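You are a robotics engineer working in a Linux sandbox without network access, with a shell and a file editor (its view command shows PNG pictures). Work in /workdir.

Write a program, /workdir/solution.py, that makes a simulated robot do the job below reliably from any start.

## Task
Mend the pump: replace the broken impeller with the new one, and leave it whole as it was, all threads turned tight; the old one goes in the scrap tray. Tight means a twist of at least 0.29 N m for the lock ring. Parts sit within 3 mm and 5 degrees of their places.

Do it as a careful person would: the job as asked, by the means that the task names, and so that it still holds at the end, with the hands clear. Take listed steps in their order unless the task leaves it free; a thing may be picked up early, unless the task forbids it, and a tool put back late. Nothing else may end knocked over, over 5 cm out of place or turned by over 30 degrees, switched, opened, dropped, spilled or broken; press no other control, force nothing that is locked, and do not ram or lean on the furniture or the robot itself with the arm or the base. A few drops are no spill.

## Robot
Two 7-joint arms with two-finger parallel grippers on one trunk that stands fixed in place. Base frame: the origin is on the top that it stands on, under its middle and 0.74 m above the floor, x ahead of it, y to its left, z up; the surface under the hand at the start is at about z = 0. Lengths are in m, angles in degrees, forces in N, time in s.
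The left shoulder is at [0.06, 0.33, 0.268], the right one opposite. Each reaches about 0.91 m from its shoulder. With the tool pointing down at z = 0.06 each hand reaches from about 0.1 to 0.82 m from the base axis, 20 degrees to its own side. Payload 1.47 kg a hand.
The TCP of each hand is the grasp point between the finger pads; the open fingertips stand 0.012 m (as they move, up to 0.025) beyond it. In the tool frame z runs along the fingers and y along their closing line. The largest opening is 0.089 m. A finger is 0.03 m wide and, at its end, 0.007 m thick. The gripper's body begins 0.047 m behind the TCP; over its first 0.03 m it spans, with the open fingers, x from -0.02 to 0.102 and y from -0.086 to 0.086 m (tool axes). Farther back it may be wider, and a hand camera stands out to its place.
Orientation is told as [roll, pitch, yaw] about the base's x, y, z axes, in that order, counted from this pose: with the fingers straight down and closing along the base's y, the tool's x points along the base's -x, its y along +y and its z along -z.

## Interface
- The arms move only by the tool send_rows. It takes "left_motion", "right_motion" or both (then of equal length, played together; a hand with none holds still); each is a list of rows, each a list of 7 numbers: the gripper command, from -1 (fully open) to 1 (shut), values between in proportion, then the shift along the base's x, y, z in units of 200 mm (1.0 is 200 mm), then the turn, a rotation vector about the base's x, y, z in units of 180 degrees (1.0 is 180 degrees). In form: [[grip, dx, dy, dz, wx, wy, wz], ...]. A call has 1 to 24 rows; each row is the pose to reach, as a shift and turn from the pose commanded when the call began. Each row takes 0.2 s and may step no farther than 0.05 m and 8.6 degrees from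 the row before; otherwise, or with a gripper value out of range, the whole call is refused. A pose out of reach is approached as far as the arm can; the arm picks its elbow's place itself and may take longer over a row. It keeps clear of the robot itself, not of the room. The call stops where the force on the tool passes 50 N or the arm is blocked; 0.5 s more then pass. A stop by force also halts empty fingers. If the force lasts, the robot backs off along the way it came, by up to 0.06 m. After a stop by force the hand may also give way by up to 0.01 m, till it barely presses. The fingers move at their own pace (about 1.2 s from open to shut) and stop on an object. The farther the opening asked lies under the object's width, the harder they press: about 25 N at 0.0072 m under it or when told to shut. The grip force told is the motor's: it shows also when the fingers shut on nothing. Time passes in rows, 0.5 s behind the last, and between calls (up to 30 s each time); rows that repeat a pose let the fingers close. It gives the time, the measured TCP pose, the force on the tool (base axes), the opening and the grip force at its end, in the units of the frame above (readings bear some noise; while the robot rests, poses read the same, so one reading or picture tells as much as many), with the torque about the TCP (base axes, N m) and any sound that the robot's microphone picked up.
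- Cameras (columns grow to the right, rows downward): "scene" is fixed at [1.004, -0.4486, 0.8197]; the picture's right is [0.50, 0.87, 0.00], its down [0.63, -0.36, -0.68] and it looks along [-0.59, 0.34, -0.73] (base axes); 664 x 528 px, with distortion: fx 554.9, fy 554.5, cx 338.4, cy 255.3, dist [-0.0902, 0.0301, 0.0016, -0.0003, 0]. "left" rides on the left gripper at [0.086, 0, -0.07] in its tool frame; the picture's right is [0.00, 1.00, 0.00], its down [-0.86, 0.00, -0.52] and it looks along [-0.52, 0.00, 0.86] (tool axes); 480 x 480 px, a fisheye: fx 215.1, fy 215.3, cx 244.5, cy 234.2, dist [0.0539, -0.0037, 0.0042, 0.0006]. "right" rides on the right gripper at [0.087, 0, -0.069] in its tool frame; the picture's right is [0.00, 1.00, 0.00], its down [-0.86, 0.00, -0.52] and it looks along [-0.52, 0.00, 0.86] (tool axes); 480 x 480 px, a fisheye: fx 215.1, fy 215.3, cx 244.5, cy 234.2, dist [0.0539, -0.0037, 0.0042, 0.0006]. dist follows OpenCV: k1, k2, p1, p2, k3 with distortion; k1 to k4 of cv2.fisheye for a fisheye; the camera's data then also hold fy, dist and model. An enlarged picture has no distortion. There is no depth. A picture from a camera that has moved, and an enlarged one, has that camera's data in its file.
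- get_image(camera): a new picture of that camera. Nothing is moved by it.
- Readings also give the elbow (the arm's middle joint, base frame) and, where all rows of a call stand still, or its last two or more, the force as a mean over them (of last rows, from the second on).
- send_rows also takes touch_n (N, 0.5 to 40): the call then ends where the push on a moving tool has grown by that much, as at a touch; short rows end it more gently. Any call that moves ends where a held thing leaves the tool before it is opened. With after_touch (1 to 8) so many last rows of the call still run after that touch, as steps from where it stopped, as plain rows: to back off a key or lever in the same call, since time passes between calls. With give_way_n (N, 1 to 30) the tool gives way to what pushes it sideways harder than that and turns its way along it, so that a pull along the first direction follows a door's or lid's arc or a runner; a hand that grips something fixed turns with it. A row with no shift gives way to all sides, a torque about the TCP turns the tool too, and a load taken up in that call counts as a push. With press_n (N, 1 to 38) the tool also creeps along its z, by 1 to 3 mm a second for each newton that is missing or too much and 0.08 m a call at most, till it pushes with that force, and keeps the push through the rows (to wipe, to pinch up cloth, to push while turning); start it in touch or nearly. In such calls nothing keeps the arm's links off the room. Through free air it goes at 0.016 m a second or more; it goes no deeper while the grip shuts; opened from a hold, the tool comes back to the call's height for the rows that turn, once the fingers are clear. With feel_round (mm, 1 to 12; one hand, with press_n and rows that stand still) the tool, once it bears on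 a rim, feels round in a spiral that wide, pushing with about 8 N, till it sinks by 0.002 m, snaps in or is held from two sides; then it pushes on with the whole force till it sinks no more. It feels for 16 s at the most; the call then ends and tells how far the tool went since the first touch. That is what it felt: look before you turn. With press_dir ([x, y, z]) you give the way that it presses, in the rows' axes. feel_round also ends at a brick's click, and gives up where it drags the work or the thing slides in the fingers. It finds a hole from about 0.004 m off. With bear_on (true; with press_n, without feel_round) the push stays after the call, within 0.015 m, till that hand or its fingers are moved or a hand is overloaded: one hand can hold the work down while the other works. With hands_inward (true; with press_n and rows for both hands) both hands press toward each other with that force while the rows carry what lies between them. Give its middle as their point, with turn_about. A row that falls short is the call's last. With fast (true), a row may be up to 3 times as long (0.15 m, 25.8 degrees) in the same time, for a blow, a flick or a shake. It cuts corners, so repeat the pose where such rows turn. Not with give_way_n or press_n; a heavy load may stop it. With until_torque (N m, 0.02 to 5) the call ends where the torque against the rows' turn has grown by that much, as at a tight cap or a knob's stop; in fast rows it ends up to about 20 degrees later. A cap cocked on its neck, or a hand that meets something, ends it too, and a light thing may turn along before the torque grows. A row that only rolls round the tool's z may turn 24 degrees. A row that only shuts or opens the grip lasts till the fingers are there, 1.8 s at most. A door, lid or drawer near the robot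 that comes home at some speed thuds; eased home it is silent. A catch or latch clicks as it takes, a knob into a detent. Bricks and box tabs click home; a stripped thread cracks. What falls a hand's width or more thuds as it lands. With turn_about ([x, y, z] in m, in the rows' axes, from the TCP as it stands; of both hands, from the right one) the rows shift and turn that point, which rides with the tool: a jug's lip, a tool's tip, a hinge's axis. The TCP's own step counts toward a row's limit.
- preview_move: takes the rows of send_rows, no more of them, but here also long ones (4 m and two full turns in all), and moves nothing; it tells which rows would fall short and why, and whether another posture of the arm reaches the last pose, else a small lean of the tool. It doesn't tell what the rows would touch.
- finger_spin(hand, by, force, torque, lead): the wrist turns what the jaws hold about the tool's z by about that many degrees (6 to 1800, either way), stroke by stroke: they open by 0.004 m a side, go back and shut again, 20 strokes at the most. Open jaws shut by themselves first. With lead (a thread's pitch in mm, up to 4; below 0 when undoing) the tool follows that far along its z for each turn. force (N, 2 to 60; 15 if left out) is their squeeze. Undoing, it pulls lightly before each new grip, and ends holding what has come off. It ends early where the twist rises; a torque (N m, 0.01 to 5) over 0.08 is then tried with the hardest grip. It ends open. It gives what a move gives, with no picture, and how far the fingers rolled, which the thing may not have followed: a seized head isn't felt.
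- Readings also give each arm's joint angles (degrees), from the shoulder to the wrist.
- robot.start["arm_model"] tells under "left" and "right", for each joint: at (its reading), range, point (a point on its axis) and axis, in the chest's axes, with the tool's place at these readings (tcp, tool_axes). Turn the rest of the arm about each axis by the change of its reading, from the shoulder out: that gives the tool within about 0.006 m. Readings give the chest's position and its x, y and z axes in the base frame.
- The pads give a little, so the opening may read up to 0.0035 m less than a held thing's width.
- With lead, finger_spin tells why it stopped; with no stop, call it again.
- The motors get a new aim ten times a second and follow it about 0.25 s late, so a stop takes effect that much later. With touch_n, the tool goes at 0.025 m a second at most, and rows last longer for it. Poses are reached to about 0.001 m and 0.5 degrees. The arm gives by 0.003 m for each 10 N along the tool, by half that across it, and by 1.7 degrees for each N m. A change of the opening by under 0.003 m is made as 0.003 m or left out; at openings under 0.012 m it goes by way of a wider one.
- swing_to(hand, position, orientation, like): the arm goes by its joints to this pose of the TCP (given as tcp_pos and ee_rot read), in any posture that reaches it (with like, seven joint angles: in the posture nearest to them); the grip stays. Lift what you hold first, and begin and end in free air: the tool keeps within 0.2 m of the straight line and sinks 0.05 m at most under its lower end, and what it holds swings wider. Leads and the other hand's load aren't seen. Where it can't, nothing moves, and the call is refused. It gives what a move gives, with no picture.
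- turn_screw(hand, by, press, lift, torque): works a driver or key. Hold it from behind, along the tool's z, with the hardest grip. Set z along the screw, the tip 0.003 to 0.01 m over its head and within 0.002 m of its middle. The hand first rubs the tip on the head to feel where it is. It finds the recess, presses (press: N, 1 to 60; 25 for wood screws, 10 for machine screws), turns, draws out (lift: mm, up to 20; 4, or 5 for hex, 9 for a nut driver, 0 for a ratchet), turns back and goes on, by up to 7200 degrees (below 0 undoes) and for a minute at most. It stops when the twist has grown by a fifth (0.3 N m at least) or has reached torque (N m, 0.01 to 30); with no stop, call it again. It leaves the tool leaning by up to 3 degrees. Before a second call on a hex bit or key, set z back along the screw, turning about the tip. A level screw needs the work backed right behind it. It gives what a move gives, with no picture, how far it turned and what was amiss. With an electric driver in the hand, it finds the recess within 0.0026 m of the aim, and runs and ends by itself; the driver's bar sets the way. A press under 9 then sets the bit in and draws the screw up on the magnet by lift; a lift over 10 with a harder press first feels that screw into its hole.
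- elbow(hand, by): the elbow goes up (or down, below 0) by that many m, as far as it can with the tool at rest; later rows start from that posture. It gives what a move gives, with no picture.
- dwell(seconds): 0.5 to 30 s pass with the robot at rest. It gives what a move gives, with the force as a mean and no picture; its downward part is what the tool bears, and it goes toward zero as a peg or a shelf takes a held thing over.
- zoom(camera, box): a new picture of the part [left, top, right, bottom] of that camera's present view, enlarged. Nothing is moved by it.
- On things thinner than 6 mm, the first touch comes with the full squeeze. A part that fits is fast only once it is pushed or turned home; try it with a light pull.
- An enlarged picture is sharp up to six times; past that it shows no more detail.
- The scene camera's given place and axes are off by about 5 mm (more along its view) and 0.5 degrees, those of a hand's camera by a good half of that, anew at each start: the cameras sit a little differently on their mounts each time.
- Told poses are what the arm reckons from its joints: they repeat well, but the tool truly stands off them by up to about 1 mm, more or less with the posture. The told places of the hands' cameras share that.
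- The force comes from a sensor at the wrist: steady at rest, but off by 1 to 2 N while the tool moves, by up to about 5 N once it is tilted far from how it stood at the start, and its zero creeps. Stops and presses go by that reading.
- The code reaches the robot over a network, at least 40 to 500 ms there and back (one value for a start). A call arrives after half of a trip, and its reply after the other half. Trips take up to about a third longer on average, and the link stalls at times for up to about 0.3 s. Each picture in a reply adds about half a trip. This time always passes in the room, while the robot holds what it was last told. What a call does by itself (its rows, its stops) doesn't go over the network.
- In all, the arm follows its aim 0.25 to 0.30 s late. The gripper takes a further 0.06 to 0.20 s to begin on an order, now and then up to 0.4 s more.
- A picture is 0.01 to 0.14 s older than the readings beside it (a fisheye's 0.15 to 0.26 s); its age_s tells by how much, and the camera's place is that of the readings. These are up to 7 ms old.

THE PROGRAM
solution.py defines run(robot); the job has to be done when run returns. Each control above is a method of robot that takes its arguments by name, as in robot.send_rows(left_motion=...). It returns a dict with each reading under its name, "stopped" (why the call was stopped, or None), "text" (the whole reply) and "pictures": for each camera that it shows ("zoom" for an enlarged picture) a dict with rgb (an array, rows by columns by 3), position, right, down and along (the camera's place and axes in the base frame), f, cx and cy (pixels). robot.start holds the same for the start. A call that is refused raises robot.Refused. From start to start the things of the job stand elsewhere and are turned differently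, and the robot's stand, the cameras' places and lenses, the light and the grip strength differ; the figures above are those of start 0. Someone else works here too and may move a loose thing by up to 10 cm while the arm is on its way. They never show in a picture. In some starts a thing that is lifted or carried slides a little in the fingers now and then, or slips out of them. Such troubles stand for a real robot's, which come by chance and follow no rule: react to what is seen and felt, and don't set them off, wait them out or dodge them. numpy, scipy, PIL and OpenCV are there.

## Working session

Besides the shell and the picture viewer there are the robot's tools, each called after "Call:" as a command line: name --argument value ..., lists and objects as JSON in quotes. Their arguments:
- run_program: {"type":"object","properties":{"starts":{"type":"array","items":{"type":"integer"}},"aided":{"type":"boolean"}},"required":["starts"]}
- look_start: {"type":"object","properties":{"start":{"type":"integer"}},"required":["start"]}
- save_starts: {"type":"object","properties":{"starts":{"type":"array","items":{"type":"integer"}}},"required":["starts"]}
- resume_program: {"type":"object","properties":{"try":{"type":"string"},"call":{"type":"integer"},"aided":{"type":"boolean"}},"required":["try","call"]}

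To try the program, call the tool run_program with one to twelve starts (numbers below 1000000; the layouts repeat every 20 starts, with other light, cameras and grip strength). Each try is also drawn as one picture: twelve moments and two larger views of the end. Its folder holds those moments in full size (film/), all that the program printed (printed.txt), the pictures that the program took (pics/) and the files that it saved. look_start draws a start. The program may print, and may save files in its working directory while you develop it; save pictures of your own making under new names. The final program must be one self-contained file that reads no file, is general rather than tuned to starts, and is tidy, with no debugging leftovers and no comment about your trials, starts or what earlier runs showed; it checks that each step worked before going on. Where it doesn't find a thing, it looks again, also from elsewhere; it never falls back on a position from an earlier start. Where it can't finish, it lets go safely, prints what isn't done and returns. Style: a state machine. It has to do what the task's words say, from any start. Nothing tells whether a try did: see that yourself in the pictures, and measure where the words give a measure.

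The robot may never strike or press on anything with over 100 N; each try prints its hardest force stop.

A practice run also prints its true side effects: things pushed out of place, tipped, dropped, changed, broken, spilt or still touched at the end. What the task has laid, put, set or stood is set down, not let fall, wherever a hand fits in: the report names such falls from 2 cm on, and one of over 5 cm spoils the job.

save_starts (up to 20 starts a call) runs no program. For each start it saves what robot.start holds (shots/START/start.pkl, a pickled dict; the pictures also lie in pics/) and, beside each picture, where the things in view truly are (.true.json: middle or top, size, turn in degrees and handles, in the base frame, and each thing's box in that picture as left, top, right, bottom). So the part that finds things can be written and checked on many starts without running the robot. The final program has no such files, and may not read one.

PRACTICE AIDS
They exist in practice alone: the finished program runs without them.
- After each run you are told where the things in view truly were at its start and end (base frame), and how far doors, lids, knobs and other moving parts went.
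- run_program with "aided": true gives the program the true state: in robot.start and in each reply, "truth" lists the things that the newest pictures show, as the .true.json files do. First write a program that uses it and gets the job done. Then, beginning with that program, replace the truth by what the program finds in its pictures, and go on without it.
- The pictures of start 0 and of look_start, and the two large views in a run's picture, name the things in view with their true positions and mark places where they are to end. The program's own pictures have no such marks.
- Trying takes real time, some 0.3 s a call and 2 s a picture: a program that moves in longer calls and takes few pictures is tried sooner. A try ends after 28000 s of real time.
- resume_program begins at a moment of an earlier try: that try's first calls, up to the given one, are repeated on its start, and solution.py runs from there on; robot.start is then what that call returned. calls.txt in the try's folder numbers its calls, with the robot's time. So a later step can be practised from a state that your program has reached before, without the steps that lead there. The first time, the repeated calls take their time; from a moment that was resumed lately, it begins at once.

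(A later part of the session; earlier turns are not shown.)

```bash
cd /workdir && sed -n 140,220p runs/018_start3/log.txt | cut -c1-330; cat build.sh; cat src/dev.py
```

```text
 584.5 SCREW_ON [0] left tcp [275.  149.7 103.2] tw 92 gap 0.0575
    fit#44 lock ring left n1 sc 0.89 mid [275.8 150.   89. ] tilt 0.2 ERR [ 0.8 -0.  -0. ] ttilt 0 (0.1s)
    ring_height -0.01
    wrist_twist -0.01 tw 129.9 z 0.1035
      ! 597.4 [0.2751, 0.1497, 0.1033] [1.5, -1.6, -0.4] [-0.05, -0.15, 0.02] ['stopped in row 2 (left hand): the torque grew by the amount asked; the commanded pose is now the measured one']
    wrist_twist 0.22 tw 129.3 z 0.1032
    wrist_twist -0.24 tw 128.3 z 0.1027
 600.8 SCREW_ON [0] left tcp [274.9 149.7 102.7] tw 128 gap 0.058
    fit#45 lock ring left n1 sc 0.89 mid [275.6 150.   89.2] tilt 0.1 ERR [ 0.6 -0.   0.2] ttilt 0 (0.1s)
    ring_height 0.2
    wrist_twist 0.0 tw 129.7 z 0.1037
      ! 613.4 [0.275, 0.1494, 0.1035] [2.8, -0.7, 0.0] [-0.01, 0.52, -0.3] ['stopped in row 3 (left hand): the torque grew by the amount asked; the commanded pose is now the measured one']
    wrist_twist -0.03 tw 128.3 z 0.1034
 614.6 SCREW_ON [0] left tcp [275.  149.4 103.4] tw 128 gap 0.058
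    fit#46 lock ring left n1 sc 0.89 mid [275.7 149.9  89. ] tilt 0.2 ERR [ 0.7 -0.1  0. ] ttilt 0 (0.1s)
    ring_height 0.01
    wrist_twist 0.01 tw 130.3 z 0.1029
      ! 627.0 [0.275, 0.1498, 0.1028] [2.2, -0.9, -0.3] [0.01, 0.43, -0.21] ['stopped in row 2 (left hand): the torque grew by the amount asked; the commanded pose is now the measured one']
    wrist_twist 0.03 tw 130.1 z 0.1027
 628.2 SCREW_ON [0] left tcp [275.  149.8 102.7] tw 130 gap 0.0575
    fit#47 lock ring left n1 sc 0.89 mid [275.8 150.   89.1] tilt 0.2 ERR [0.8 0.  0.1] ttilt 0 (0.1s)
    ring_height 0.14
    wrist_twist -0.01 tw 130.4 z 0.1025
      ! 640.3 [0.2749, 0.1499, 0.1024] [3.0, -0.6, -0.3] [-0.02, 0.54, -0.23] ['stopped in row 2 (left hand): the torque grew by the amount asked; the commanded pose is now the measured one']
    wrist_twist 0.04 tw 130.5 z 0.1023
 641.5 SCREW_ON [0] left tcp [274.9 149.9 102.3] tw 130 gap 0.0575
    fit#48 lock ring left n1 sc 0.90 mid [275.7 149.9  89.1] tilt 0.2 ERR [ 0.7 -0.1  0.1] ttilt 0 (0.1s)
    ring_height 0.1
    wrist_twist 0.0 tw 129.9 z 0.1031
      ! 653.1 [0.275, 0.1499, 0.1028] [2.7, -0.8, -0.5] [-0.03, 0.49, -0.1] ['stopped in row 2 (left hand): the torque grew by the amount asked; the commanded pose is now the measured one']
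    wrist_twist 0.08 tw 130.4 z 0.1027
    wrist_twist 0.19 tw 129.8 z 0.1024
    wrist_twist 0.37 tw 128.7 z 0.1028
    wrist_twist 0.09 tw 127.7 z 0.1027
    wrist_twist 0.32 tw 126.7 z 0.1029
    wrist_twist 0.05 tw 125.6 z 0.1027
 665.2 SCREW_ON [0] left tcp [275.1 150.4 102.7] tw 126 gap 0.058
    fit#49 lock ring left n1 sc 0.88 mid [275.5 149.9  89.3] tilt 0.3 ERR [ 0.5 -0.1  0.3] ttilt 0 (0.1s)
    ring_height 0.33
    wrist_twist -0.01 tw 130.1 z 0.1032
      ! 676.4 [0.275, 0.1492, 0.103] [0.6, 0.0, -0.5] [-0.03, 0.33, -0.42] ['stopped in row 2 (left hand): the torque grew by the amount asked; the commanded pose is now the measured one']
    wrist_twist 0.11 tw 130.2 z 0.1029
    wrist_twist 0.04 tw 129.9 z 0.1027
 679.7 SCREW_ON [0] left tcp [274.9 149.3 102.7] tw 130 gap 0.0575
    fit#50 lock ring left n1 sc 0.89 mid [276. 150.  89.] tilt 0.2 ERR [ 1. -0.  0.] ttilt 0 (0.1s)
    ring_height 0.02
    wrist_twist 0.0 tw 129.9 z 0.1032
      ! 692.3 [0.275, 0.1496, 0.103] [3.3, -0.8, -0.5] [0.0, 0.47, -0.22] ['stopped in row 2 (left hand): the torque grew by the amount asked; the commanded pose is now the measured one']
    wrist_twist 0.06 tw 130.1 z 0.1029
 693.5 SCREW_ON [0] left tcp [275.1 149.7 102.9] tw 130 gap 0.0575
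    fit#51 lock ring left n1 sc 0.89 mid [275.8 149.9  89.1] tilt 0.3 ERR [ 0.8 -0.1  0.1] ttilt 0 (0.2s)
    ring_height 0.07
    wrist_twist 0.0 tw 130.0 z 0.1023
      ! 705.6 [0.2751, 0.1491, 0.1019] [0.2, -1.6, -0.3] [-0.13, -0.32, -0.14] ['stopped in row 2 (left hand): the torque grew by the amount asked; the commanded pose is now the measured one']
    wrist_twist 0.03 tw 130.0 z 0.1018
 706.9 SCREW_ON [0] left tcp [275.1 149.1 101.8] tw 130 gap 0.0575
    fit#52 lock ring left n1 sc 0.90 mid [275.7 150.   89. ] tilt 0.2 ERR [ 0.7 -0.   0. ] ttilt 0 (0.1s)
    ring_height 0.01
    wrist_twist -0.01 tw 129.6 z 0.1037
      ! 719.1 [0.2749, 0.1496, 0.1035] [0.4, -1.2, -0.2] [-0.11, -0.28, -0.15] ['stopped in row 2 (left hand): the torque grew by the amount asked; the commanded pose is now the measured one']
    wrist_twist 0.08 tw 129.6 z 0.1034
    wrist_twist 0.05 tw 129.5 z 0.1032
 722.5 SCREW_ON [0] left tcp [274.9 149.7 103.2] tw 129 gap 0.0575
    fit#53 lock ring left n1 sc 0.89 mid [275.6 149.9  89. ] tilt 0.3 ERR [ 0.6 -0.1  0. ] ttilt 0 (0.1s)
    ring_height 0.02
    wrist_twist 0.0 tw 130.1 z 0.1031
      ! 732.6 [0.2749, 0.1495, 0.103] [-0.9, 1.0, 1.1] [-0.05, 0.32, -0.42] ['stopped in row 2 (left hand): the torque grew by the amount asked; the commanded pose is now the measured one']
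    wrist_twist -0.23 tw 130.2 z 0.1029
 733.8 BACK_OFF [0] left tcp [274.9 149.6 102.9] tw 130 gap 0.0575
#!/bin/bash
# ./build.sh            final program;  ./build.sh dev [hookfile]  with harness
cd /workdir
if [ "$1" = dev ]; then cat src/a_base.py src/b_vision.py src/c_arm.py src/d_job.py src/dev.py $2 > solution.py; else cat src/a_base.py src/b_vision.py src/c_arm.py src/d_job.py src/e_run.py > solution.py; fi
mkdir -p /tmp/chk && cp solution.py /tmp/chk/s.py && cd /tmp/chk && python3 -c "import s" && wc -l s.py


# ======== development harness ========
import pickle, time, traceback, os
np.set_printoptions(precision=1, suppress=True, linewidth=200)
LOG = open('log.txt', 'w'); DATA = []; TRUTH = {}; J = [None]
NAMES = {RING: 'lock ring', COVER: 'pump cover', OLD: 'broken impeller', NEW: 'new impeller', CLOSED: 'lock ring'}
def log(*a):
    LOG.write(' '.join(str(x) for x in a) + '\n'); LOG.flush()
def now():
    return J[0].main.readings.latest['t']
class Spy:
    def __init__(s, r): s.r = r; s.start = r.start; s.Refused = r.Refused; s.note(r.start)
    def note(s, x):
        for t in x.get('truth', []): TRUTH[t['name']] = t
    def __getattr__(s, n):
        f = getattr(s.r, n)
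        def g(**k):
            try: x = f(**k)
            except s.Refused as e: log('      REFUSED', n, str(e)[:200]); raise
            s.note(x)
            if n == 'send_rows':
                ex = [l for l in x['text'].split('\n') if not l.startswith(('left_', 'right_', 'chest', 't:', 'left joints', 'right joints'))]
                sd = 'left' if 'left_motion' in k else 'right'
                if x['stopped'] or any(w in x['text'] for w in ('reach', 'sound', 'thud', 'click', 'crack')): log('      !', x['t'], x[sd + '_tcp_pos'], x[sd + '_wrist_force'], x[sd + '_wrist_torque'], [e[:150] for e in ex])
            if n == 'preview_move' and 'fall short' in x['text']: log('      preview:', x['text'][:140].replace('\n', ' '))
            return x
        return g
def terr(part, pose):
    t = TRUTH.get(NAMES[part])
    if pose is None: return 'none' + (f" truth {t['centre']} {t['tilt']}" if t else '')
    m = pose.point(.01) if part is CLOSED else part.middle(pose)
    return f"mid {m*1000} tilt {pose.tilt:.1f}" + (f" ERR {(m-t['centre'])*1000} ttilt {t['tilt']}" if t else '')
def keep(tag, v, part, extra):
    p = dict(v.picture); p['rgb'] = cv2.imencode('.jpg', p['rgb'][..., ::-1], [1, 97])[1]
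    DATA.append(dict(tag=tag, jpg=1, pic=p, hand=(tuple(v.hand[0]), v.hand[1]) if v.hand else None, table=v.camera.table, error=v.camera.error, name=NAMES[part], closed=part is CLOSED, truth=TRUTH.get(NAMES[part]), pump=J[0].pump, cam=v.camera.name, **extra))
_best = best_fit
def best_fit(part, view, groups, leeway, reach, axes=np.eye(3), others=()):
    t = time.time(); f = _best(part, view, groups, leeway, reach, axes, others)
    if DATA and DATA[-1].get('id') == id(view): DATA[-1]['fits'].append((f.pose and tuple(f.pose), f.score))
    else: keep('fit', view, part, dict(id=id(view), fits=[(f.pose and tuple(f.pose), f.score)], first=tuple(groups[0][0]), others=[(o.name, tuple(p)) for o, p in others])); J.append(view)
    log(f"    fit#{len(DATA)-1} {part.name} {view.camera.name} n{sum(map(len,groups))} sc {f.score:.2f} {terr(part, f.pose)} ({time.time()-t:.1f}s)")
    return f
def spy_state(name):
    f = getattr(Job, name)
    def g(self, *a):
        if name != 'give_up': log(f"{now():6.1f} {name.upper()} [{len(self.steps)}] {self.arm.side} tcp {self.arm.tool.pos*1000} tw {self.arm.twist_of(self.arm.tool):.0f} gap {self.arm.gap}" + (f" held {self.held.foot*1000} ang {self.held_angle():.1f}" if self.held is not None else ''))
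        try:
            if name in HOOKS: HOOKS[name](self)
            return f(self, *a)
        except (Slipped, Blocked, Stuck) as e:
            log('   EXC', type(e).__name__, e, [f'{x.name}:{x.lineno}' for x in traceback.extract_tb(e.__traceback__)[1:]]); raise
    g.__name__ = name; setattr(Job, name, g)
for _n in 'survey measure_pump locate grasp unscrew lift inspect set_down scrap insert let_go screw_on check refit finish recover back_off give_up'.split(): spy_state(_n)
def spy_result(name, fmt):
    f = getattr(Job, name)
    def g(self, *a, **k):
        r = f(self, *a, **k); log('   ', name, fmt(self, r)); return r
    setattr(Job, name, g)
spy_result('choose_grip', lambda s, r: f'{s.arm.side} {r}')
spy_result('wrist_twist', lambda s, r: f'{r} tw {s.arm.twist_of(s.arm.tool):.1f} z {s.arm.tool.pos[2]}')
spy_result('ring_height', lambda s, r: r and round(r * 1000, 2))
spy_result('measure_grip', lambda s, r: f'{r} {s.held.foot*1000} {s.held_angle():.1f}')
_cal = calibrate
def calibrate(v, g):
    r = _cal(v, g); log('    calibrated', round(r.score, 2), terr(CLOSED, r.pose), v[0].camera.error * [1000, 1000, 1000, 10, 10, 10]); return r
HOOKS = {}
def run(robot):
    job = J[0] = Job(Spy(robot))
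    try: job.run()
    except Exception: log(traceback.format_exc()); raise
    finally:
        pickle.dump(DATA, open('data.pkl', 'wb'))
        c = Counter()
        for (k, n), v in job.visits.items(): c[n] += v
        print({n: c[n] for n in ('grasp', 'set_down', 'insert', 'screw_on', 'recover', 'back_off') if c[n]})
```

```bash
cd /workdir && sed -n 338,402p src/d_job.py; cat src/c_arm.py; cat src/e_run.py
```

```text
        """Rise clear of the work and take stock."""
        if self.held is None:
            self.arm.fingers(max(self.arm.gap, self.part.width + SPARE))
        self.rise()
        if self.held is not None:
            return self.inspect
        if self.pump is None:
            return self.survey
        return self.locate if self.steps else self.screw_on

    def give_up(self, trouble):
        """Put down what is held, bring the hand clear and say what is left to do."""
        for action in ([self.set_down, self.let_go] if self.held is not None else [self.back_off]):
            try:
                action()
            except (Slipped, Blocked, Stuck, self.robot.Refused):
                break
        todo = [f"the {part.name} {goal}" for part, goal in self.steps] + ["the lock ring turned tight"]
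        print(f"Stopped: {trouble}. Not done: {'; '.join(todo)}.")

    # ------------------------------------------------------------------------ moving

    def move(self, goal, step=0.03, **options):
        """Move the working arm in a line. Gives whether a touch or twist that was felt for ended the move."""
        stopped = self.arm.go(goal, step, **options)
        if self.held is not None and (self.arm.gap < self.part.width / 2 or "left the tool" in (stopped or "")):
            raise Slipped
        if stopped and (stopped == "out of reach" or not {"touch_n", "until_torque"} & set(options)):
            raise Blocked
        return bool(stopped)

    def route(self, goal):
        """The way to a frame: up to a safe height, across, and down."""
        here = self.arm.aim
        across = max(goal.pos[2], TRAVEL, min(here.pos[2], LOOKOUT))
        return [here.at_height(max(here.pos[2], TRAVEL)), goal.at_height(across), goal]

    def travel(self, goal, direct=False):
        """Go to a frame, feeling the way where it is low. Gives whether the hand touched something."""
        step = 0.03 if self.held is None else 0.02
        direct |= apart(goal.pos, self.arm.aim.pos) < 0.004 and norm(turn_of(goal.rot @ self.arm.aim.rot.T)) < 9.0
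        if not direct:
            for frame in self.route(goal)[:2]:
                if norm(frame.pos - self.arm.aim.pos) > 0.001 or norm(turn_of(frame.rot @ self.arm.aim.rot.T)) > 0.5:
                    self.move(frame, step)
        if goal.pos[2] > min(self.arm.aim.pos[2], TRAVEL) - 0.004:
            return self.move(goal, step)
        if self.arm.aim.pos[2] > TRAVEL + 0.02:
            self.move(goal.at_height(TRAVEL), step)
        return self.move(goal, 0.005, touch_n=6)

    def rise(self):
        if self.arm.aim.pos[2] < TRAVEL - 0.001:
            self.move(self.arm.aim.at_height(TRAVEL), 0.03 if self.held is None else 0.01)
        self.arm.aim = self.arm.tool

    def take_over(self, arm):
        """Park the working arm, high up on its own side, and go on with this one."""
        if arm is not self.arm:
            idle = self.arm
            raised = idle.aim.at_height(max(idle.aim.pos[2], 0.38))
            for frame in (raised, idle.frame(raised.pos, 30 * idle.sense),
                          idle.frame((0.33, 0.8 * idle.shoulder[1], 0.42), 30 * idle.sense)):
                idle.go(frame)
            self.arm = arm


# ---------------------------------------------------------------------------- the arms

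MAX_GAP = 0.089
MAX_ROWS = 24


def tool_axes(yaw, lean=0.0):
    """Tool axes with the fingers down; a lean above zero lowers the camera's side."""
    return turn(UP * yaw) @ turn([0.0, -lean, 0.0]) @ TOOL_DOWN


def split_axes(rot):
    """Tool axes as a yaw and the turn that is left over."""
    _, _, z, w = Rotation.from_matrix(rot @ TOOL_DOWN).as_quat()
    yaw = wrap(math.degrees(2 * math.atan2(z, w)))
    return yaw, turn_of(turn(-UP * yaw) @ rot @ TOOL_DOWN)


class Readings:
    """The robot's latest readings, shared by both arms."""

    def __init__(self, robot):
        self.robot, self.latest = robot, robot.start


class Arm:
    """One arm. Its twist is the tool's yaw, counted from the pose with the camera on the side away from the shoulder."""

    def __init__(self, readings, side):
        self.readings, self.robot, self.side = readings, readings.robot, side
        self.shoulder = at(self.robot.start["arm_model"][side]["point"][0], 0.0)
        self.sense = 1 if side == "left" else -1
        self.command = -1.0
        self.aim = self.tool
        self.camera = Camera(self.robot, side, self)

    def read(self, name):
        return np.array(self.readings.latest[f"{self.side}_{name}"])

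    @property
    def tool(self):
        rot = Rotation.from_euler("xyz", self.read("ee_rot"), degrees=True).as_matrix()
        return Frame(self.read("tcp_pos"), rot @ TOOL_DOWN)

    @property
    def gap(self):
        return float(self.read("finger_gap"))

    def twist_of(self, frame):
        return wrap(split_axes(frame.rot)[0] - heading(frame.pos - self.shoulder) - 180.0)

    def frame(self, point, twist=0.0, lean=0.0):
        return Frame(np.array(point, float), tool_axes(heading(point - self.shoulder) + 180.0 + twist, lean))

    def line(self, start, goal, step, turn_step):
        """Frames along a straight line, turning the way that keeps the wrist inside its range."""
        (yaw, lean), (_, last_lean) = split_axes(start.rot), split_axes(goal.rot)
        twist = self.twist_of(start)
        if start is self.aim:
            wrist = self.sense * self.read("joint angles")[6]
            twist = wrist + wrap(twist - wrist)
        sweep = self.twist_of(goal) - twist + wrap(heading(goal.pos - self.shoulder) - heading(start.pos - self.shoulder))
        if apart(goal.pos, start.pos) < 0.003 and abs(sweep) > 30 and max(norm(lean), norm(last_lean)) < 1.5 \
                and abs(goal.pos[2] - start.pos[2]) < 0.003:
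            turn_step *= 2.5
        count = max(1, math.ceil(norm(goal.pos - start.pos) / step),
                    math.ceil((abs(sweep) + norm(last_lean - lean)) / turn_step))
        return [Frame(start.pos + (goal.pos - start.pos) * s,
                      turn(UP * (yaw + sweep * s)) @ turn(lean + (last_lean - lean) * s) @ TOOL_DOWN)
                for s in np.arange(1, count + 1) / count]

    def rows(self, frames):
        return {f"{self.side}_motion": [
            [float(v) for v in (self.command, *((f.pos - self.aim.pos) / 0.2), *(turn_of(f.rot @ self.aim.rot.T) / 180))]
            for f in frames]}

    def play(self, frames, **options):
        """Send the frames as rows. Gives why the move ended early, or None."""
        for first in range(0, len(frames), MAX_ROWS):
            batch = frames[first:first + MAX_ROWS]
            reply = self.readings.latest = self.robot.send_rows(**self.rows(batch), **options)
            stopped = reply["stopped"] or ("out of reach" if "out of reach" in reply["text"] else None)
            self.aim = self.tool if stopped or "press_n" in options else batch[-1]
            if stopped:
                return stopped
        return None

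    def go(self, goal, step=0.03, turn_step=8.0, **options):
        return self.play(self.line(self.aim, goal, step, turn_step) + [goal], **options)

    def wait(self, rows=2):
        return self.play([self.aim] * rows)

    def settle(self):
        """Trim out what the tool, at rest in free air, is off from its aim."""
        goal = self.aim
        for _ in range(5):
            shift, twist = goal.pos - self.tool.pos, turn_of(goal.rot @ self.tool.rot.T)
            if norm(shift) < 0.0003 and norm(twist) < 0.25:
                return
            gain = 0.9 if norm(shift) > 0.0015 else 0.6
            if self.play([Frame(goal.pos + gain * shift, turn(gain * twist) @ goal.rot)] * 2):
                return
            self.aim = goal

    def fingers(self, width):
        self.command = float(np.clip(1 - 2 * width / MAX_GAP, -1.0, 1.0))
        return self.wait()

    def reaches(self, goals):
        """Whether the arm can pass through these frames in turn."""
        frames, start = [], self.aim
        for goal in goals:
            frames += self.line(start, goal, 0.25, 60.0)
            start = goal
        try:
            return "fall short" not in self.robot.preview_move(**self.rows(frames))["text"]
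        except self.robot.Refused:
            return False


def run(robot):
    Job(robot).run()
```

```bash
cd /workdir && cat src/a_base.py; sed -n 100,140p runs/018_start3/log.txt | cut -c1-260; grep -n "" runs/018_start3/calls.txt | sed -n 440,500p | cut -c1-160
```

```text
"""Mend the pump: take it apart, scrap the broken impeller, fit the new one and close it tight."""
import math
from collections import Counter, namedtuple
from functools import cached_property

import cv2
import numpy as np
from scipy.spatial.transform import Rotation

# Lengths are in m, angles in degrees, forces in N and torques in N m.

# ---------------------------------------------------------------------------- geometry

UP = np.array([0.0, 0.0, 1.0])
TOOL_DOWN = np.diag([-1.0, 1.0, -1.0])


def norm(vectors):
    return np.linalg.norm(vectors, axis=-1)


def unit(vectors):
    return vectors / np.maximum(norm(vectors), 1e-12)[..., None]


def at(point, z):
    return np.array([point[0], point[1], z], float)


def apart(a, b):
    """Distance as seen from above."""
    return norm((np.asarray(a) - b)[..., :2])


def wrap(angle):
    return (angle + 180.0) % 360.0 - 180.0


def heading(vector):
    return math.degrees(math.atan2(vector[1], vector[0]))


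def angle_between(a, b):
    return math.degrees(math.atan2(norm(np.cross(a, b)), a @ b))


def turn(vector):
    return Rotation.from_rotvec(vector, degrees=True).as_matrix()


def turn_of(matrix):
    return Rotation.from_matrix(matrix).as_rotvec(degrees=True)


def swing(a, b):
    """The shortest turn that takes direction a to direction b."""
    return turn(unit(np.cross(a, b) + [1e-9, 0.0, 0.0]) * angle_between(a, b))


def ramp(value, zero, one):
    return np.clip((value - zero) / (one - zero), 0.0, 1.0)


class Frame(namedtuple("Frame", "pos rot")):
    """A place and three axes (the columns of rot)."""

    def local(self, points):
        return (points - self.pos) @ self.rot

    def world(self, points):
        return self.pos + points @ self.rot.T

    def moved(self, shift):
        return Frame(self.pos + shift, self.rot)

    def at_height(self, z):
        return Frame(at(self.pos, z), self.rot)


class Pose(namedtuple("Pose", "foot axis")):
    """Where a round part is: the middle of its lower end and the direction of its axis."""

    def point(self, height):
        return self.foot + self.axis * height

    def moved(self, shift):
        return Pose(self.foot + shift, self.axis)

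    def within(self, frame):
        return Pose(frame.local(self.foot), self.axis @ frame.rot)

    def out_of(self, frame):
        return Pose(frame.world(self.foot), frame.rot @ self.axis)

    @property
    def tilt(self):
        return angle_between(self.axis, UP)

    @property
    def frame(self):
        return Frame(self.foot, swing(UP, self.axis))


# ---------------------------------------------------------------------------- the parts

Tube = namedtuple("Tube", "bore radius bottom top smooth", defaults=[True])
Rim = namedtuple("Rim", "radius height slack", defaults=[0.0])


class Part:
    """A solid of revolution: a stack of tubes, and the rims that show as edges in a picture."""

    def __init__(self, name, colour, tubes, rims, coloured_from=0.0, seat=0.0, hold=0.0, width=0.0,
                 rests=(0.0,), rock=0.0):
        self.name, self.colour, self.tubes, self.rims = name, colour, tubes, rims
        self.height = max(tube.top for tube in tubes)
        self.radius = max(tube.radius for tube in tubes)
        self.coloured = [tube for tube in tubes if tube.bottom >= coloured_from]
        self.seat = seat      # height of its foot in the pump
        self.hold = hold      # height of the TCP over its foot in a good grip
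        self.width = width    # opening of the fingers in that grip
        self.rests = rests    # tilts at which it stays put on a table
        self.rock = rock      # how far off such a tilt it still rocks into it

    def middle(self, pose):
        return pose.point(self.height / 2)

    def lowest(self, pose):
        level = math.hypot(*pose.axis[:2])
        return min(pose.point(h)[2] - tube.radius * level for tube in self.tubes for h in (tube.bottom, tube.top))

    def highest(self, pose):
        return -self.lowest(Pose(-pose.foot, -pose.axis))

    def contains(self, pose, points):
        height = (points - pose.foot) @ pose.axis
        radius = norm(points - pose.foot - height[..., None] * pose.axis)
        skin = 0.0003
        return np.any([(radius >= t.bore + skin * (t.bore > 0)) & (radius < t.radius - skin)
                       & (height > t.bottom) & (height < t.top) for t in self.tubes], axis=0)

    def resting(self, point, floor, tilt=0.0, bearing=0.0):
        """The pose in which it rests on a floor of that height with its middle over the point."""
        axis = turn(UP * bearing) @ turn([0.0, tilt, 0.0]) @ UP
        pose = Pose(at(point, 0.0) - axis * self.height / 2, axis)
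        return pose.moved(UP * (floor - self.lowest(pose)))


def impeller(name, colour):
    """A dark rotor, a disc with vanes and a stem with a chamfered end."""
    tubes = [Tube(0.0, 0.008, 0.0, 0.001, False), Tube(0.0, 0.00905, 0.001, 0.0336),
             Tube(0.0, 0.0166, 0.0336, 0.0357), Tube(0.0, 0.013, 0.0357, 0.043, False),
             Tube(0.0, 0.00605, 0.043, 0.0679), Tube(0.0, 0.005, 0.0679, 0.069, False)]
    rims = [Rim(0.00905, 0.001), Rim(0.0166, 0.0336), Rim(0.0166, 0.0357), Rim(0.00605, 0.0679), Rim(0.00505, 0.069)]
    return Part(name, colour, tubes, rims, coloured_from=0.033, seat=0.040, hold=0.076, width=0.012,
                rests=(0.0, 77.0), rock=7.0)


RING = Part("lock ring", "yellow",
            [Tube(0.0239, 0.0286, 0.0, 0.016), Tube(0.0145, 0.0286, 0.016, 0.019), Tube(0.0145, 0.0275, 0.019, 0.020, False)],
            [Rim(0.0145, 0.020), Rim(0.0145, 0.016), Rim(0.0239, 0.0),
             Rim(0.0286, 0.019, 0.0005), Rim(0.0286, 0.0005, 0.0005)],
            seat=0.079, hold=0.024, width=0.057, rests=(0.0, 90.0, 180.0), rock=14.0)
COVER = Part("cover", "blue",
             [Tube(0.0089, 0.017, 0.0, 0.0057), Tube(0.0089, 0.0232, 0.0057, 0.0099), Tube(0.0089, 0.0126, 0.0099, 0.046)],
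             [Rim(0.0089, 0.046), Rim(0.0126, 0.046), Rim(0.0232, 0.0099), Rim(0.0232, 0.0057), Rim(0.017, 0.0)],
             seat=0.085, hold=0.046, width=0.024, rests=(0.0, 106.4), rock=28.0)
OLD = impeller("broken impeller", "brown")
NEW = impeller("new impeller", "white")
HOUSING = Part("pump housing", None, [Tube(0.010, 0.040, 0.0, 0.074), Tube(0.018, 0.0225, 0.074, 0.091)], [])
CLOSED = Part("closed pump", "yellow", RING.tubes + [Tube(0.0089, 0.0126, 0.016, 0.052)],
              RING.rims + [Rim(0.0089, 0.052), Rim(0.0126, 0.052)], seat=RING.seat)
CLOSED.coloured = RING.tubes
    fit#32 cover left n1 sc 0.87 mid [276.1 149.7 108.2] tilt 0.1 ERR [ 1.1 -0.3  0.2] ttilt 0 (0.2s)
 407.1 LOCATE [1] left tcp [275.3 150.2 190.2] tw -0 gap 0.0428
    fit#33 lock ring left n1 sc 0.92 mid [370.6 -59.1   5.3] tilt 1.1 ERR [-0.4  0.9 -4.7] ttilt 0 (0.2s)
 413.3 GRASP [1] left tcp [371.5 -60.1 329.9] tw 0 gap 0.0428
    choose_grip left (0, 0)
    fit#34 lock ring left n1 sc 0.97 mid [371.9 -60.2   9.8] tilt 0.2 ERR [ 0.9 -0.2 -0.2] ttilt 0 (0.2s)
    fit#35 lock ring left n1 sc 0.98 mid [371.9 -60.3   9.8] tilt 0.1 ERR [ 0.9 -0.3 -0.2] ttilt 0 (0.2s)
 441.1 LIFT [1] left tcp [371.5 -60.2  24.1] tw -0 gap 0.0575
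 446.5 INSPECT [1] left tcp [371.8 -60.2 191. ] tw -0 gap 0.0575 held [ 0.2 -0.1 24.3] ang -0.2
    fit#36 lock ring left n1 sc 0.92 mid [372.4 -60.1 176.2] tilt 0.5 ERR [ 0.4 -0.1  0.2] ttilt 0 (0.2s)
    measure_grip True [ 0.5 -0.5 24. ] -0.5
 447.3 INSERT [1] left tcp [371.6 -59.9 190.2] tw -0 gap 0.0575 held [ 0.5 -0.5 24. ] ang -0.5
    fit#37 lock ring left n1 sc 0.95 mid [276.  149.9 153.5] tilt 0.3 ERR [ 1.  -0.1 -0.5] ttilt 1 (0.2s)
    measure_grip True [ 0.8 -0.5 24.1] -0.7
      ! 471.1 [0.2751, 0.1501, 0.1095] [0.7, 0.6, 0.1] [-0.08, 0.01, 0.02] ["stopped in row 11 (left hand): the force on the tool changed by as much as was asked; the commanded pose now lies on the row's line, as far along as t"]
 471.1 LET_GO [1] left tcp [275.1 150.1 109.5] tw -0 gap 0.0575 held [ 0.8 -0.5 24.1] ang -0.7
 475.3 LOCATE [1] left tcp [274.2 150.2 189.6] tw 0 gap 0.0756
    fit#38 lock ring left n1 sc 0.95 mid [275.7 149.7  94.7] tilt 0.9 ERR [ 0.7 -0.3 -0.3] ttilt 0 (0.1s)
 476.1 SCREW_ON [0] left tcp [274.2 150.1 189.5] tw 0 gap 0.0756
    fit#39 lock ring left n1 sc 0.88 mid [275.7 150.   95.1] tilt 0.1 ERR [0.7 0.  0.1] ttilt 0 (0.2s)
    ring_height 6.08
    wrist_twist 0.0 tw 130.1 z 0.1095
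 494.4 SCREW_ON [0] left tcp [275.3 150.2 107.8] tw -130 gap 0.058
    fit#40 lock ring left n1 sc 0.90 mid [275.7 150.   93.8] tilt 0.3 ERR [ 0.7 -0.  -0.2] ttilt 0 (0.2s)
    ring_height 4.78
    wrist_twist 0.0 tw 129.9 z 0.1088
 512.3 SCREW_ON [0] left tcp [274.4 150.1 108.3] tw -130 gap 0.0575
    fit#41 lock ring left n1 sc 0.90 mid [275.6 150.   91.9] tilt 0.2 ERR [ 0.6 -0.  -0.1] ttilt 0 (0.2s)
    ring_height 2.92
    wrist_twist 0.0 tw 130.0 z 0.1077
 526.4 SCREW_ON [0] left tcp [275.4 150.2 106.4] tw -130 gap 0.0565
    fit#42 lock ring left n1 sc 0.90 mid [275.5 150.   90.7] tilt 0.2 ERR [ 0.5 -0.  -0.3] ttilt 0 (0.2s)
    ring_height 1.67
    wrist_twist 0.0 tw 130.1 z 0.106
 565.2 SCREW_ON [0] left tcp [275.  149.9 103.9] tw -130 gap 0.0575
    fit#43 lock ring left n1 sc 0.91 mid [275.5 149.9  89.4] tilt 0.3 ERR [ 0.5 -0.1  0.4] ttilt 0 (0.1s)
    ring_height 0.38
    wrist_twist 0.0 tw 130.0 z 0.1046
      ! 583.3 [0.275, 0.1497, 0.1033] [0.7, -1.2, -0.3] [-0.26, -0.14, -0.14] ['stopped in row 17 (left hand): the torque grew by the amount asked; the commanded pose is now the measured one']
    wrist_twist -0.15 tw 92.4 z 0.1032
 584.5 SCREW_ON [0] left tcp [275.  149.7 103.2] tw 92 gap 0.0575
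440:440 587.7 s send_rows
441:441 588.7 s send_rows
442:442 589.6 s send_rows
443:443 590.6 s send_rows
444:444 591.6 s send_rows
445:445 592.6 s send_rows
446:446 593.4 s send_rows
447:447 593.5 s zoom
448:448 594.9 s send_rows
449:449 596.5 s send_rows
450:450 597.4 s send_rows
451:451 598.6 s send_rows
452:452 599.6 s send_rows
453:453 600.8 s send_rows
454:454 602.6 s send_rows
455:455 603.6 s send_rows
456:456 604.6 s send_rows
457:457 605.6 s send_rows
458:458 606.6 s send_rows
459:459 607.6 s send_rows
460:460 608.6 s send_rows
461:461 609.4 s send_rows
462:462 609.4 s zoom
463:463 610.8 s send_rows
464:464 612.4 s send_rows
465:465 613.4 s send_rows
466:466 614.6 s send_rows
467:467 616.4 s send_rows
468:468 617.4 s send_rows
469:469 618.4 s send_rows
470:470 619.4 s send_rows
471:471 620.4 s send_rows
472:472 621.4 s send_rows
473:473 622.4 s send_rows
474:474 623.2 s send_rows
475:475 623.2 s zoom
476:476 624.6 s send_rows
477:477 626.2 s send_rows
478:478 627.0 s send_rows
479:479 628.2 s send_rows
480:480 629.6 s send_rows
481:481 630.6 s send_rows
482:482 631.6 s send_rows
483:483 632.6 s send_rows
484:484 633.6 s send_rows
485:485 634.6 s send_rows
486:486 635.6 s send_rows
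487:487 636.4 s send_rows
488:488 636.5 s zoom
489:489 637.8 s send_rows
490:490 639.4 s send_rows
491:491 640.3 s send_rows
492:492 641.5 s send_rows
493:493 642.9 s send_rows
494:494 643.9 s send_rows
495:495 644.9 s send_rows
496:496 645.9 s send_rows
497:497 646.9 s send_rows
498:498 647.9 s send_rows
499:499 648.6 s send_rows
500:500 648.7 s zoom
```

```bash
cd /workdir && cat src/b_vision.py
```

```text
# ---------------------------------------------------------------------------- pictures

SHRINK = 3
DIRECTIONS = 8


def fingertip(gap):
    """How far the fingertips stand beyond the TCP at this opening."""
    return float(np.interp(gap, [0.03, 0.058, 0.075, 0.089], [0.0253, 0.0215, 0.0174, 0.0125]))


def tints(rgb, reference):
    """Lightness, redness and blueness against a reference colour, on a log scale."""
    r, g, b = np.moveaxis(np.log(rgb + 8.0) - np.log(reference + 8.0), -1, 0)
    return (r + g + b) / 3, r - g, b - (r + g) / 2


COLOURS = {
    "table": lambda light, red, blue: (abs(red) < 0.06) & (abs(blue) < 0.07) & (light > -0.7) & (light < 0.35),
    "yellow": lambda light, red, blue: ramp(blue, -0.55, -0.85) * ramp(red, 0.6, 0.4),
    "blue": lambda light, red, blue: ramp(blue, 0.4, 0.65) * ramp(red, -0.1, -0.22),
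    "red": lambda light, red, blue: ramp(red, 0.6, 0.85),
    "brown": lambda light, red, blue: ramp(red, 0.13, 0.2) * ramp(red, 0.6, 0.48) * ramp(blue, -0.1, -0.22)
    * ramp(blue, -1.1, -0.85),
    "white": lambda light, red, blue: ramp(blue, 0.03, 0.08) * ramp(blue, 0.36, 0.26) * ramp(light, -0.85, -0.05)
    * ramp(abs(red), 0.22, 0.14),
}


class View:
    """One picture with the means to project into it. hand is the tool's frame and the opening, if it rides on one."""

    def __init__(self, camera, picture, hand=None):
        self.camera, self.picture, self.hand = camera, picture, hand
        self.told = Frame(np.array(picture["position"]), np.array([picture[k] for k in ("right", "down", "along")]).T)
        self.masks = {}

    @property
    def eye(self):
        error = self.camera.error
        return Frame(self.told.world(error[:3]), self.told.rot @ turn(error[3:]))

    @cached_property
    def smooth(self):
        return cv2.GaussianBlur(self.picture["rgb"].astype(np.float32), (0, 0), 0.7 if "dist" in self.picture else 1.2)

    @cached_property
    def edge_maps(self):
        """For each of a few directions, how clear an edge across it runs near each pixel of the shrunken picture."""
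        gx, gy = (cv2.Sobel(self.smooth, cv2.CV_32F, *order, scale=0.125) for order in ((1, 0), (0, 1)))
        level = cv2.blur(self.smooth.mean(axis=-1), (15, 15)) + 40.0
        maps = []
        for a in np.arange(DIRECTIONS) * math.pi / DIRECTIONS:
            across, along = norm(gx * math.cos(a) + gy * math.sin(a)), norm(gy * math.cos(a) - gx * math.sin(a))
            clear = cv2.GaussianBlur(ramp((across - 1.8 * along) / level, 0.008, 0.03).astype(np.float32), (0, 0), 1.0)
            near = cv2.GaussianBlur(cv2.dilate(clear, np.ones((3, 3), np.uint8)), (0, 0), 1.5)
            maps.append(cv2.resize(near, None, fx=1 / SHRINK, fy=1 / SHRINK, interpolation=cv2.INTER_AREA))
        return maps

    def mask(self, colour):
        if colour not in self.masks:
            self.masks[colour] = COLOURS[colour](*tints(self.smooth, self.camera.table)).astype(np.float32)
        return self.masks[colour]

    def project(self, points):
        """Pixels of the points; far outside of the picture for those that the lens doesn't take in."""
        x, y, z = np.moveaxis(self.eye.local(points), -1, 0)
        lens = self.picture
        if lens.get("model") == "fisheye":
            angle = np.arctan2(np.hypot(x, y), z)
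            bent = angle * np.polyval([*lens["dist"][::-1], 1.0], angle ** 2) / np.maximum(np.hypot(x, y), 1e-9)
            u, v, seen = x * bent, y * bent, angle < 1.1
        else:
            u, v, seen = x / np.maximum(z, 0.01), y / np.maximum(z, 0.01), z > 0.01
            if "dist" in lens:
                k1, k2, p1, p2, k3 = lens["dist"]
                r2 = u * u + v * v
                bent, seen = np.polyval([k3, k2, k1, 1.0], r2), seen & (r2 < 1.2)
                u, v = (u * bent + 2 * p1 * u * v + p2 * (r2 + 2 * u * u),
                        v * bent + 2 * p2 * u * v + p1 * (r2 + 2 * v * v))
        pixels = np.stack([lens["cx"] + lens["f"] * u, lens["cy"] + lens.get("fy", lens["f"]) * v], axis=-1)
        return np.where(seen[..., None], pixels, -1e4)

    def on_plane(self, pixel, point, normal):
        """Where the ray through a pixel of an enlarged picture meets a plane."""
        lens, eye = self.picture, self.eye
        ray = eye.rot @ [pixel[0] - lens["cx"], pixel[1] - lens["cy"], lens["f"]]
        return eye.pos + ray * ((point - eye.pos) @ normal) / (ray @ normal)

    def scale(self, points):
        """Pixels to a metre at these points."""
        return self.picture["f"] / norm(points - self.eye.pos)

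    def shows(self, points, margin=0):
        """Which points lie in the picture and aren't behind the gripper's body."""
        pixels = self.project(points)
        size = np.array(self.picture["rgb"].shape[1::-1])
        shown = ((pixels >= margin) & (pixels <= size - 1 - margin)).all(axis=-1)
        if self.hand:
            sight = (points - self.eye.pos) @ self.hand[0].rot
            shown &= -sight[..., 0] < 1.9 * sight[..., 2]
        return shown

    def behind_fingers(self, points):
        if not self.hand:
            return np.zeros(len(points), bool)
        tool, gap = self.hand
        eye = tool.local(self.eye.pos)
        sight = tool.local(points) - eye
        steps = np.minimum(np.arange(0.06, 0.15, 0.0015), norm(sight)[:, None])
        x, y, z = np.moveaxis(eye + unit(sight)[:, None] * steps[..., None], -1, 0)
        back, aside = fingertip(gap) - z, abs(y) - gap / 2
        return ((abs(x) < 0.017) & (back > -0.002) & (aside > -0.001)
                & (aside < 0.014 + 1.5 * np.maximum(back - 0.03, 0.0))).any(axis=1)

    def sample(self, image, pixels):
        """The image's values at pixels given as a table with two or more dimensions; zero outside of it."""
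        pixels = pixels.astype(np.float32)
        return cv2.remap(image, pixels[..., 0], pixels[..., 1], cv2.INTER_LINEAR)

    def from_above(self, colour, grid):
        """Where the colour shows on a grid of points."""
        return self.sample(self.mask(colour), self.project(grid)) * self.shows(grid)


def table_grid(z, step, centre=(0.42, 0.0), half=(0.52, 0.62)):
    xs, ys = (np.arange(c - h, c + h + step / 2, step) for c, h in zip(centre, half))
    return np.stack(np.broadcast_arrays(xs[:, None], ys[None, :], z), axis=-1)


class Camera:
    """A camera, the colour that the bare table has for it, and the measured error of its told place."""

    def __init__(self, robot, name, arm=None):
        self.robot, self.name, self.arm = robot, name, arm
        self.error = np.zeros(6)
        self.first = self.view(robot.start["pictures"][name])
        if arm:
            self.mount = Frame(arm.tool.local(self.first.told.pos), arm.tool.rot.T @ self.first.told.rot)
        ground = table_grid(0.0, 0.006, (0.35, 0.0), (0.25, 0.35))
        colours = self.first.sample(self.first.smooth, self.first.project(ground))[self.first.shows(ground)]
        self.table = self.commonest(colours) if len(colours) else np.full(3, 128.0)

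    @staticmethod
    def commonest(colours):
        """The colour that most of these share, leaving aside blacks and whites."""
        light, red, blue = tints(colours, np.full(3, 128.0))
        tint = np.stack([red, blue, light / 4], axis=-1)
        likeness = [(norm(tint - t) < 0.05) & (light > -0.8) for t in tint[::max(1, len(tint) // 200)]]
        return np.median(colours[max(likeness, key=np.count_nonzero)], axis=0)

    def view(self, picture):
        return View(self, picture, self.arm and (self.arm.tool, self.arm.gap))

    def wide(self):
        return self.view(self.robot.get_image(camera=self.name)["pictures"][self.name])

    def close_up(self, point, radius):
        """An enlarged picture of what lies within radius of the point, or None if that is out of view."""
        present = self.view(self.first.picture)
        if self.arm:
            present.told = Frame(self.arm.tool.world(self.mount.pos), self.arm.tool.rot @ self.mount.rot)
        if not present.shows(point, margin=8):
            return None
        size = np.array(present.picture["rgb"].shape[1::-1])
        half = np.clip(radius * present.scale(point), size.min() / 12, size.min() / 3)
        middle = np.clip(present.project(point), half, size - half)
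        box = [int(round(edge)) for edge in (*(middle - half), *(middle + half))]
        return self.view(self.robot.zoom(camera=self.name, box=box)["pictures"]["zoom"])


# ---------------------------------------------------------------------------- finding parts in pictures

Fit = namedtuple("Fit", "pose score")


def unhidden(points, view, solids):
    """Which of the points the view sees past the hand and the solids (parts with poses)."""
    sight = points[:, None] + unit(view.eye.pos - points)[:, None] * np.arange(0.0008, 0.06, 0.0012)[:, None]
    seen = view.shows(points, margin=4) & ~view.behind_fingers(points)
    for part, pose in solids:
        seen &= ~part.contains(pose, sight).any(axis=1)
    return seen


def outline(part, pose, view, others=()):
    """Points on the part's edges that the view can see, the edges' directions and the slack of the model there."""
    frame = pose.frame
    eye = frame.local(view.eye.pos)
    rows = []
    for rim in part.rims:
        for a in np.linspace(0.0, 2 * math.pi, max(24, int(rim.radius * 4000)), endpoint=False):
            rows.append((rim.radius, a, rim.height, 1.0, rim.slack))
    for tube in part.tubes:
        if tube.smooth and tube.radius < math.hypot(*eye[:2]):
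            slack = max([rim.slack for rim in part.rims if rim.radius == tube.radius], default=0.0)
            for side in (-1, 1):
                a = math.atan2(eye[1], eye[0]) + side * math.acos(tube.radius / math.hypot(*eye[:2]))
                rows += [(tube.radius, a, h, 0.0, slack) for h in np.arange(tube.bottom + 0.001, tube.top, 0.002)]
    radius, a, height, is_rim, slack = np.array(rows).T
    points = frame.world(np.stack([radius * np.cos(a), radius * np.sin(a), height], axis=-1))
    along = np.stack([-np.sin(a) * is_rim, np.cos(a) * is_rim, 1.0 - is_rim], axis=-1) @ frame.rot.T
    seen = unhidden(points, view, [(part, pose), *others])
    return points[seen], along[seen], slack[seen]


def colour_share(part, pose, view, others=()):
    """How much of the part's visible surface has its colour."""
    a = np.linspace(0.0, 2 * math.pi, 24, endpoint=False)
    circle = np.stack([np.cos(a), np.sin(a), 0 * a], axis=-1)
    points = pose.frame.world(np.vstack([circle * (tube.radius - 0.002) + UP * (tube.bottom + tube.top) / 2
                                         for tube in part.coloured]))
    points = points[unhidden(points, view, others)]
    return float(view.sample(view.mask(part.colour), view.project(points)[None]).mean()) if len(points) else 0.0


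def edge_offsets(view, points, along, reach):
    """For each point: how far off the nearest clear edge lies (px), how clear it is, and px per m of shift."""
    pixels = view.project(points)
    slopes = np.stack([view.project(points + 1e-4 * e) - pixels for e in np.eye(3)], axis=-1) / 1e-4
    tangent = unit(np.einsum("nij,nj->ni", slopes, along))
    normal = tangent[:, ::-1] * [1.0, -1.0]
    reach = max(2.5, reach * float(np.median(view.scale(points))))
    steps = np.arange(-math.ceil(reach) - 1, math.ceil(reach) + 1.1, 0.5)
    across = pixels[:, None] + normal[:, None] * steps[:, None]
    profile = np.mean([view.sample(view.smooth, across + tangent[:, None] * s) for s in (-1.5, 0.0, 1.5)], axis=0)
    rise = norm(profile[:, 3:] - profile[:, :-3])
    steps = (steps[3:] + steps[:-3]) / 2
    clarity = rise / (profile.mean(axis=(1, 2))[:, None] + 40.0)
    peak = (rise[:, 1:-1] >= rise[:, :-2]) & (rise[:, 1:-1] > rise[:, 2:])
    merit = peak * np.sqrt(clarity[:, 1:-1]) * np.exp(-(steps[1:-1] / reach) ** 2)
    row, best = np.arange(len(points)), merit.argmax(axis=1) + 1
    left, top, right = (rise[row, best + k] for k in (-1, 0, 1))
    offset = steps[best] + np.clip(0.25 * (right - left) / np.maximum(2 * top - left - right, 1e-6), -0.25, 0.25)
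    return offset, ramp(clarity[row, best], 0.02, 0.07) * peak.any(axis=1), np.einsum("ni,nij->nj", normal, slopes)


def fit_outline(part, first, views, leeway, axes=np.eye(3), others=(), calibrate=False):
    """Move the part from its first pose till its outline lies on the edges in the views.

    leeway says how far it may be off: in m along the three axes and in degrees about them. With calibrate,
    the error of the camera's place is worked out too. The score is the share of the outline that meets edges.
    """
    camera, pose, pivot = views[0].camera, first, part.middle(first)
    spread = np.concatenate([leeway, [0.004] * 3 + [0.5] * 3 if calibrate else []])
    change, first_error = np.zeros(len(spread)), camera.error
    for reach in (0.002, 0.002, 0.0015, 0.0015, 0.001, 0.0008, 0.0006, 0.0006):
        rows, offsets, weights, met = [], [], [], []
        for view in views:
            points, along, slack = outline(part, pose, view, others)
            if len(points) < 20:
                continue
            offset, clarity, slope = edge_offsets(view, points, along, reach + slack.max())
            columns = [slope @ axes, np.radians(np.cross(points - part.middle(pose), slope) @ axes)]
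            if calibrate:
                eye = view.eye
                columns += [-slope @ eye.rot, -np.radians(np.cross(points - eye.pos, slope) @ eye.rot)]
            noise = np.hypot(0.6, slack * view.scale(points))
            width = np.maximum(2 * noise, 0.5 * reach * view.scale(points))
            rows.append(np.hstack(columns))
            offsets.append(offset)
            weights.append(clarity / (1 + (offset / width) ** 2) ** 2 / (3 * noise) ** 2)
            met.append(clarity * (abs(offset) < 2 * noise))
        if not rows:
            return Fit(first, 0.0)
        rows, offsets, weights = np.vstack(rows), np.concatenate(offsets), np.concatenate(weights)
        change = change + np.linalg.solve(rows.T @ (rows * weights[:, None]) + np.diag(spread ** -2.0),
                                          rows.T @ (weights * offsets) - change / spread ** 2)
        pose = first.moved(-pivot).out_of(Frame(pivot + axes @ change[:3], turn(axes @ change[3:6])))
        if calibrate:
            camera.error = first_error + change[6:]
    return Fit(pose, float(np.concatenate(met).mean()))


def slide_to_edges(part, pose, view, normal, reach, others):
    """Slide the part by up to reach, in the plane with that normal, to where its outline and colour suit the view."""
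    points, along, _ = outline(part, pose, view, others)
    if len(points) < 20:
        return Fit(pose, 0.0)
    middle = part.middle(pose)
    pixels = view.project(points)
    du, dv = (view.project(points + 1e-4 * along) - pixels).T
    directions = np.round(np.arctan2(-du, dv) * DIRECTIONS / math.pi).astype(int) % DIRECTIONS
    span = int(reach * view.scale(middle) / SHRINK) + 1

    def gather(images, spots):
        cells = np.clip(spots // SHRINK, 0, len(images[0]) - 2 * span - 1).astype(int)
        return sum(image[v:v + 2 * span + 1, u:u + 2 * span + 1] for image, (u, v) in zip(images, cells)) / len(cells)

    maps = [np.pad(image, span) for image in view.edge_maps]
    colour = np.pad(cv2.blur(view.mask(part.colour), (11, 11))[1::SHRINK, 1::SHRINK], span)
    coloured = (points - pose.foot) @ pose.axis > part.coloured[0].bottom - 1e-4
    merit = gather([maps[d] for d in directions], pixels + 0.5)
    if coloured.any():
        merit *= 0.5 + 0.5 * ramp(gather([colour] * coloured.sum(), pixels[coloured] + 0.5), 0.0, 0.3)
    _, score, _, best = cv2.minMaxLoc(merit)
    pixel = view.project(middle) + (np.array(best) - span) * SHRINK
    return Fit(pose.moved(view.on_plane(pixel, middle, normal) - middle), score)


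def best_fit(part, view, groups, leeway, reach, axes=np.eye(3), others=()):
    """The best pose out of groups of guesses, which may be off by reach across the third of the axes.

    The likeliest guess of each group is fitted to the edges; a fit in the wrong colour doesn't count.
    """
    best = Fit(None, 0.0)
    for guesses in groups:
        rough = max((slide_to_edges(part, guess, view, axes[:, 2], reach, others) for guess in guesses),
                    key=lambda fit: fit.score)
        if rough.score > 0.15:
            rough = slide_to_edges(part, rough.pose, view, axes[:, 2], 0.004, others)
            pose, score = fit_outline(part, rough.pose, [view], leeway, axes, others)
            score *= float(ramp(colour_share(part, pose, view, others), 0.02, 0.1))
            best = max(best, Fit(pose, score), key=lambda fit: fit.score)
    return best


def likely_places(part, view, z, count):
    """The places on the plane of height z where a patch of the part's colour and size shows, likeliest first."""
    step = 0.003
    grid = table_grid(z, step)
    inner = int(2 * part.radius / step) | 1
    outer = inner + 12
    flat = view.from_above(part.colour, grid)
    inside = cv2.blur(flat, (inner, inner))
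    around = (cv2.blur(flat, (outer, outer)) * outer ** 2 - inside * inner ** 2) / (outer ** 2 - inner ** 2)
    paper = cv2.blur(view.from_above("white", grid), (3 * outer, 3 * outer))
    merit = (inside - 1.2 * around) * ramp(paper, 0.7, 0.1)
    peaks = (merit == cv2.dilate(merit, np.ones((13, 13), np.uint8))) & (merit > 0.05)
    return list(grid[peaks][np.argsort(-merit[peaks])][:count])


def calibrate(views, guess):
    """The closed pump's pose from close-ups all round it; also sets the error of the camera's place."""
    fits = [(view, best_fit(CLOSED, view, [[guess]], [0.01, 0.01, 0.005, 1.0, 1.0, 1.0], 0.02)) for view in views]
    fits = [(view, fit.pose) for view, fit in fits if fit.score > 0.5]
    if len(fits) < 4:
        return Fit(guess, 0.0)
    rows = np.vstack([np.hstack([np.eye(3), -view.told.rot]) for view, _ in fits])
    offsets = np.concatenate([CLOSED.middle(pose) - CLOSED.middle(guess) for _, pose in fits])
    change = np.linalg.solve(rows.T @ rows + np.diag([0.0, 0.0, 10.0, 0.05, 0.05, 0.05]), rows.T @ offsets)
    camera = views[0].camera
    camera.error = camera.error + np.concatenate([change[3:], np.zeros(3)])
    return fit_outline(CLOSED, guess.moved(at(change, 0.0)), [view for view, _ in fits],
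                       [0.01, 0.01, 0.0007, 0.15, 0.15, 0.15], calibrate=True)


class Tray:
    """The outline of the scrap tray's rim."""

    HEIGHT, FLOOR, AREA = 0.03, 0.004, 0.0165

    def __init__(self, corners):
        self.corners = corners
        self.centre = at(cv2.minAreaRect(corners)[0], 0.0)

    @classmethod
    def seen_in(cls, view):
        step = 0.003
        grid = table_grid(cls.HEIGHT, step)
        red = (view.from_above("red", grid) > 0.5).astype(np.uint8)
        count, labels = cv2.connectedComponents(cv2.dilate(red, np.ones((15, 15), np.uint8)))
        patches = sorted((grid[(labels == label) & (red > 0)] for label in range(1, count)), key=len, reverse=True)
        for patch in patches:
            corners = cv2.convexHull(patch[:, :2].astype(np.float32))
            if len(patch) * step ** 2 > 0.35 * cls.AREA and 0.6 < cv2.contourArea(corners) / cls.AREA < 1.7:
                return cls(corners)
        return None

    def depth(self, point):
        """How far inside the rim the point lies."""
        return cv2.pointPolygonTest(self.corners, (float(point[0]), float(point[1])), True)


class Room:
    """Free space: whatever some picture shows in front of bare table is empty."""

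    def __init__(self):
        self.views = []

    def add(self, view):
        bare = np.pad(cv2.medianBlur(view.mask("table").astype(np.uint8), 5), 1)
        self.views.append((view, cv2.distanceTransform(bare, cv2.DIST_L2, 3)[1:-1, 1:-1].copy()))

    def clearance(self, points):
        """For a table of points, a distance within which nothing stands."""
        return np.max([view.sample(free, view.project(points)) * view.shows(points) / view.scale(points)
                       for view, free in self.views], axis=0)
```

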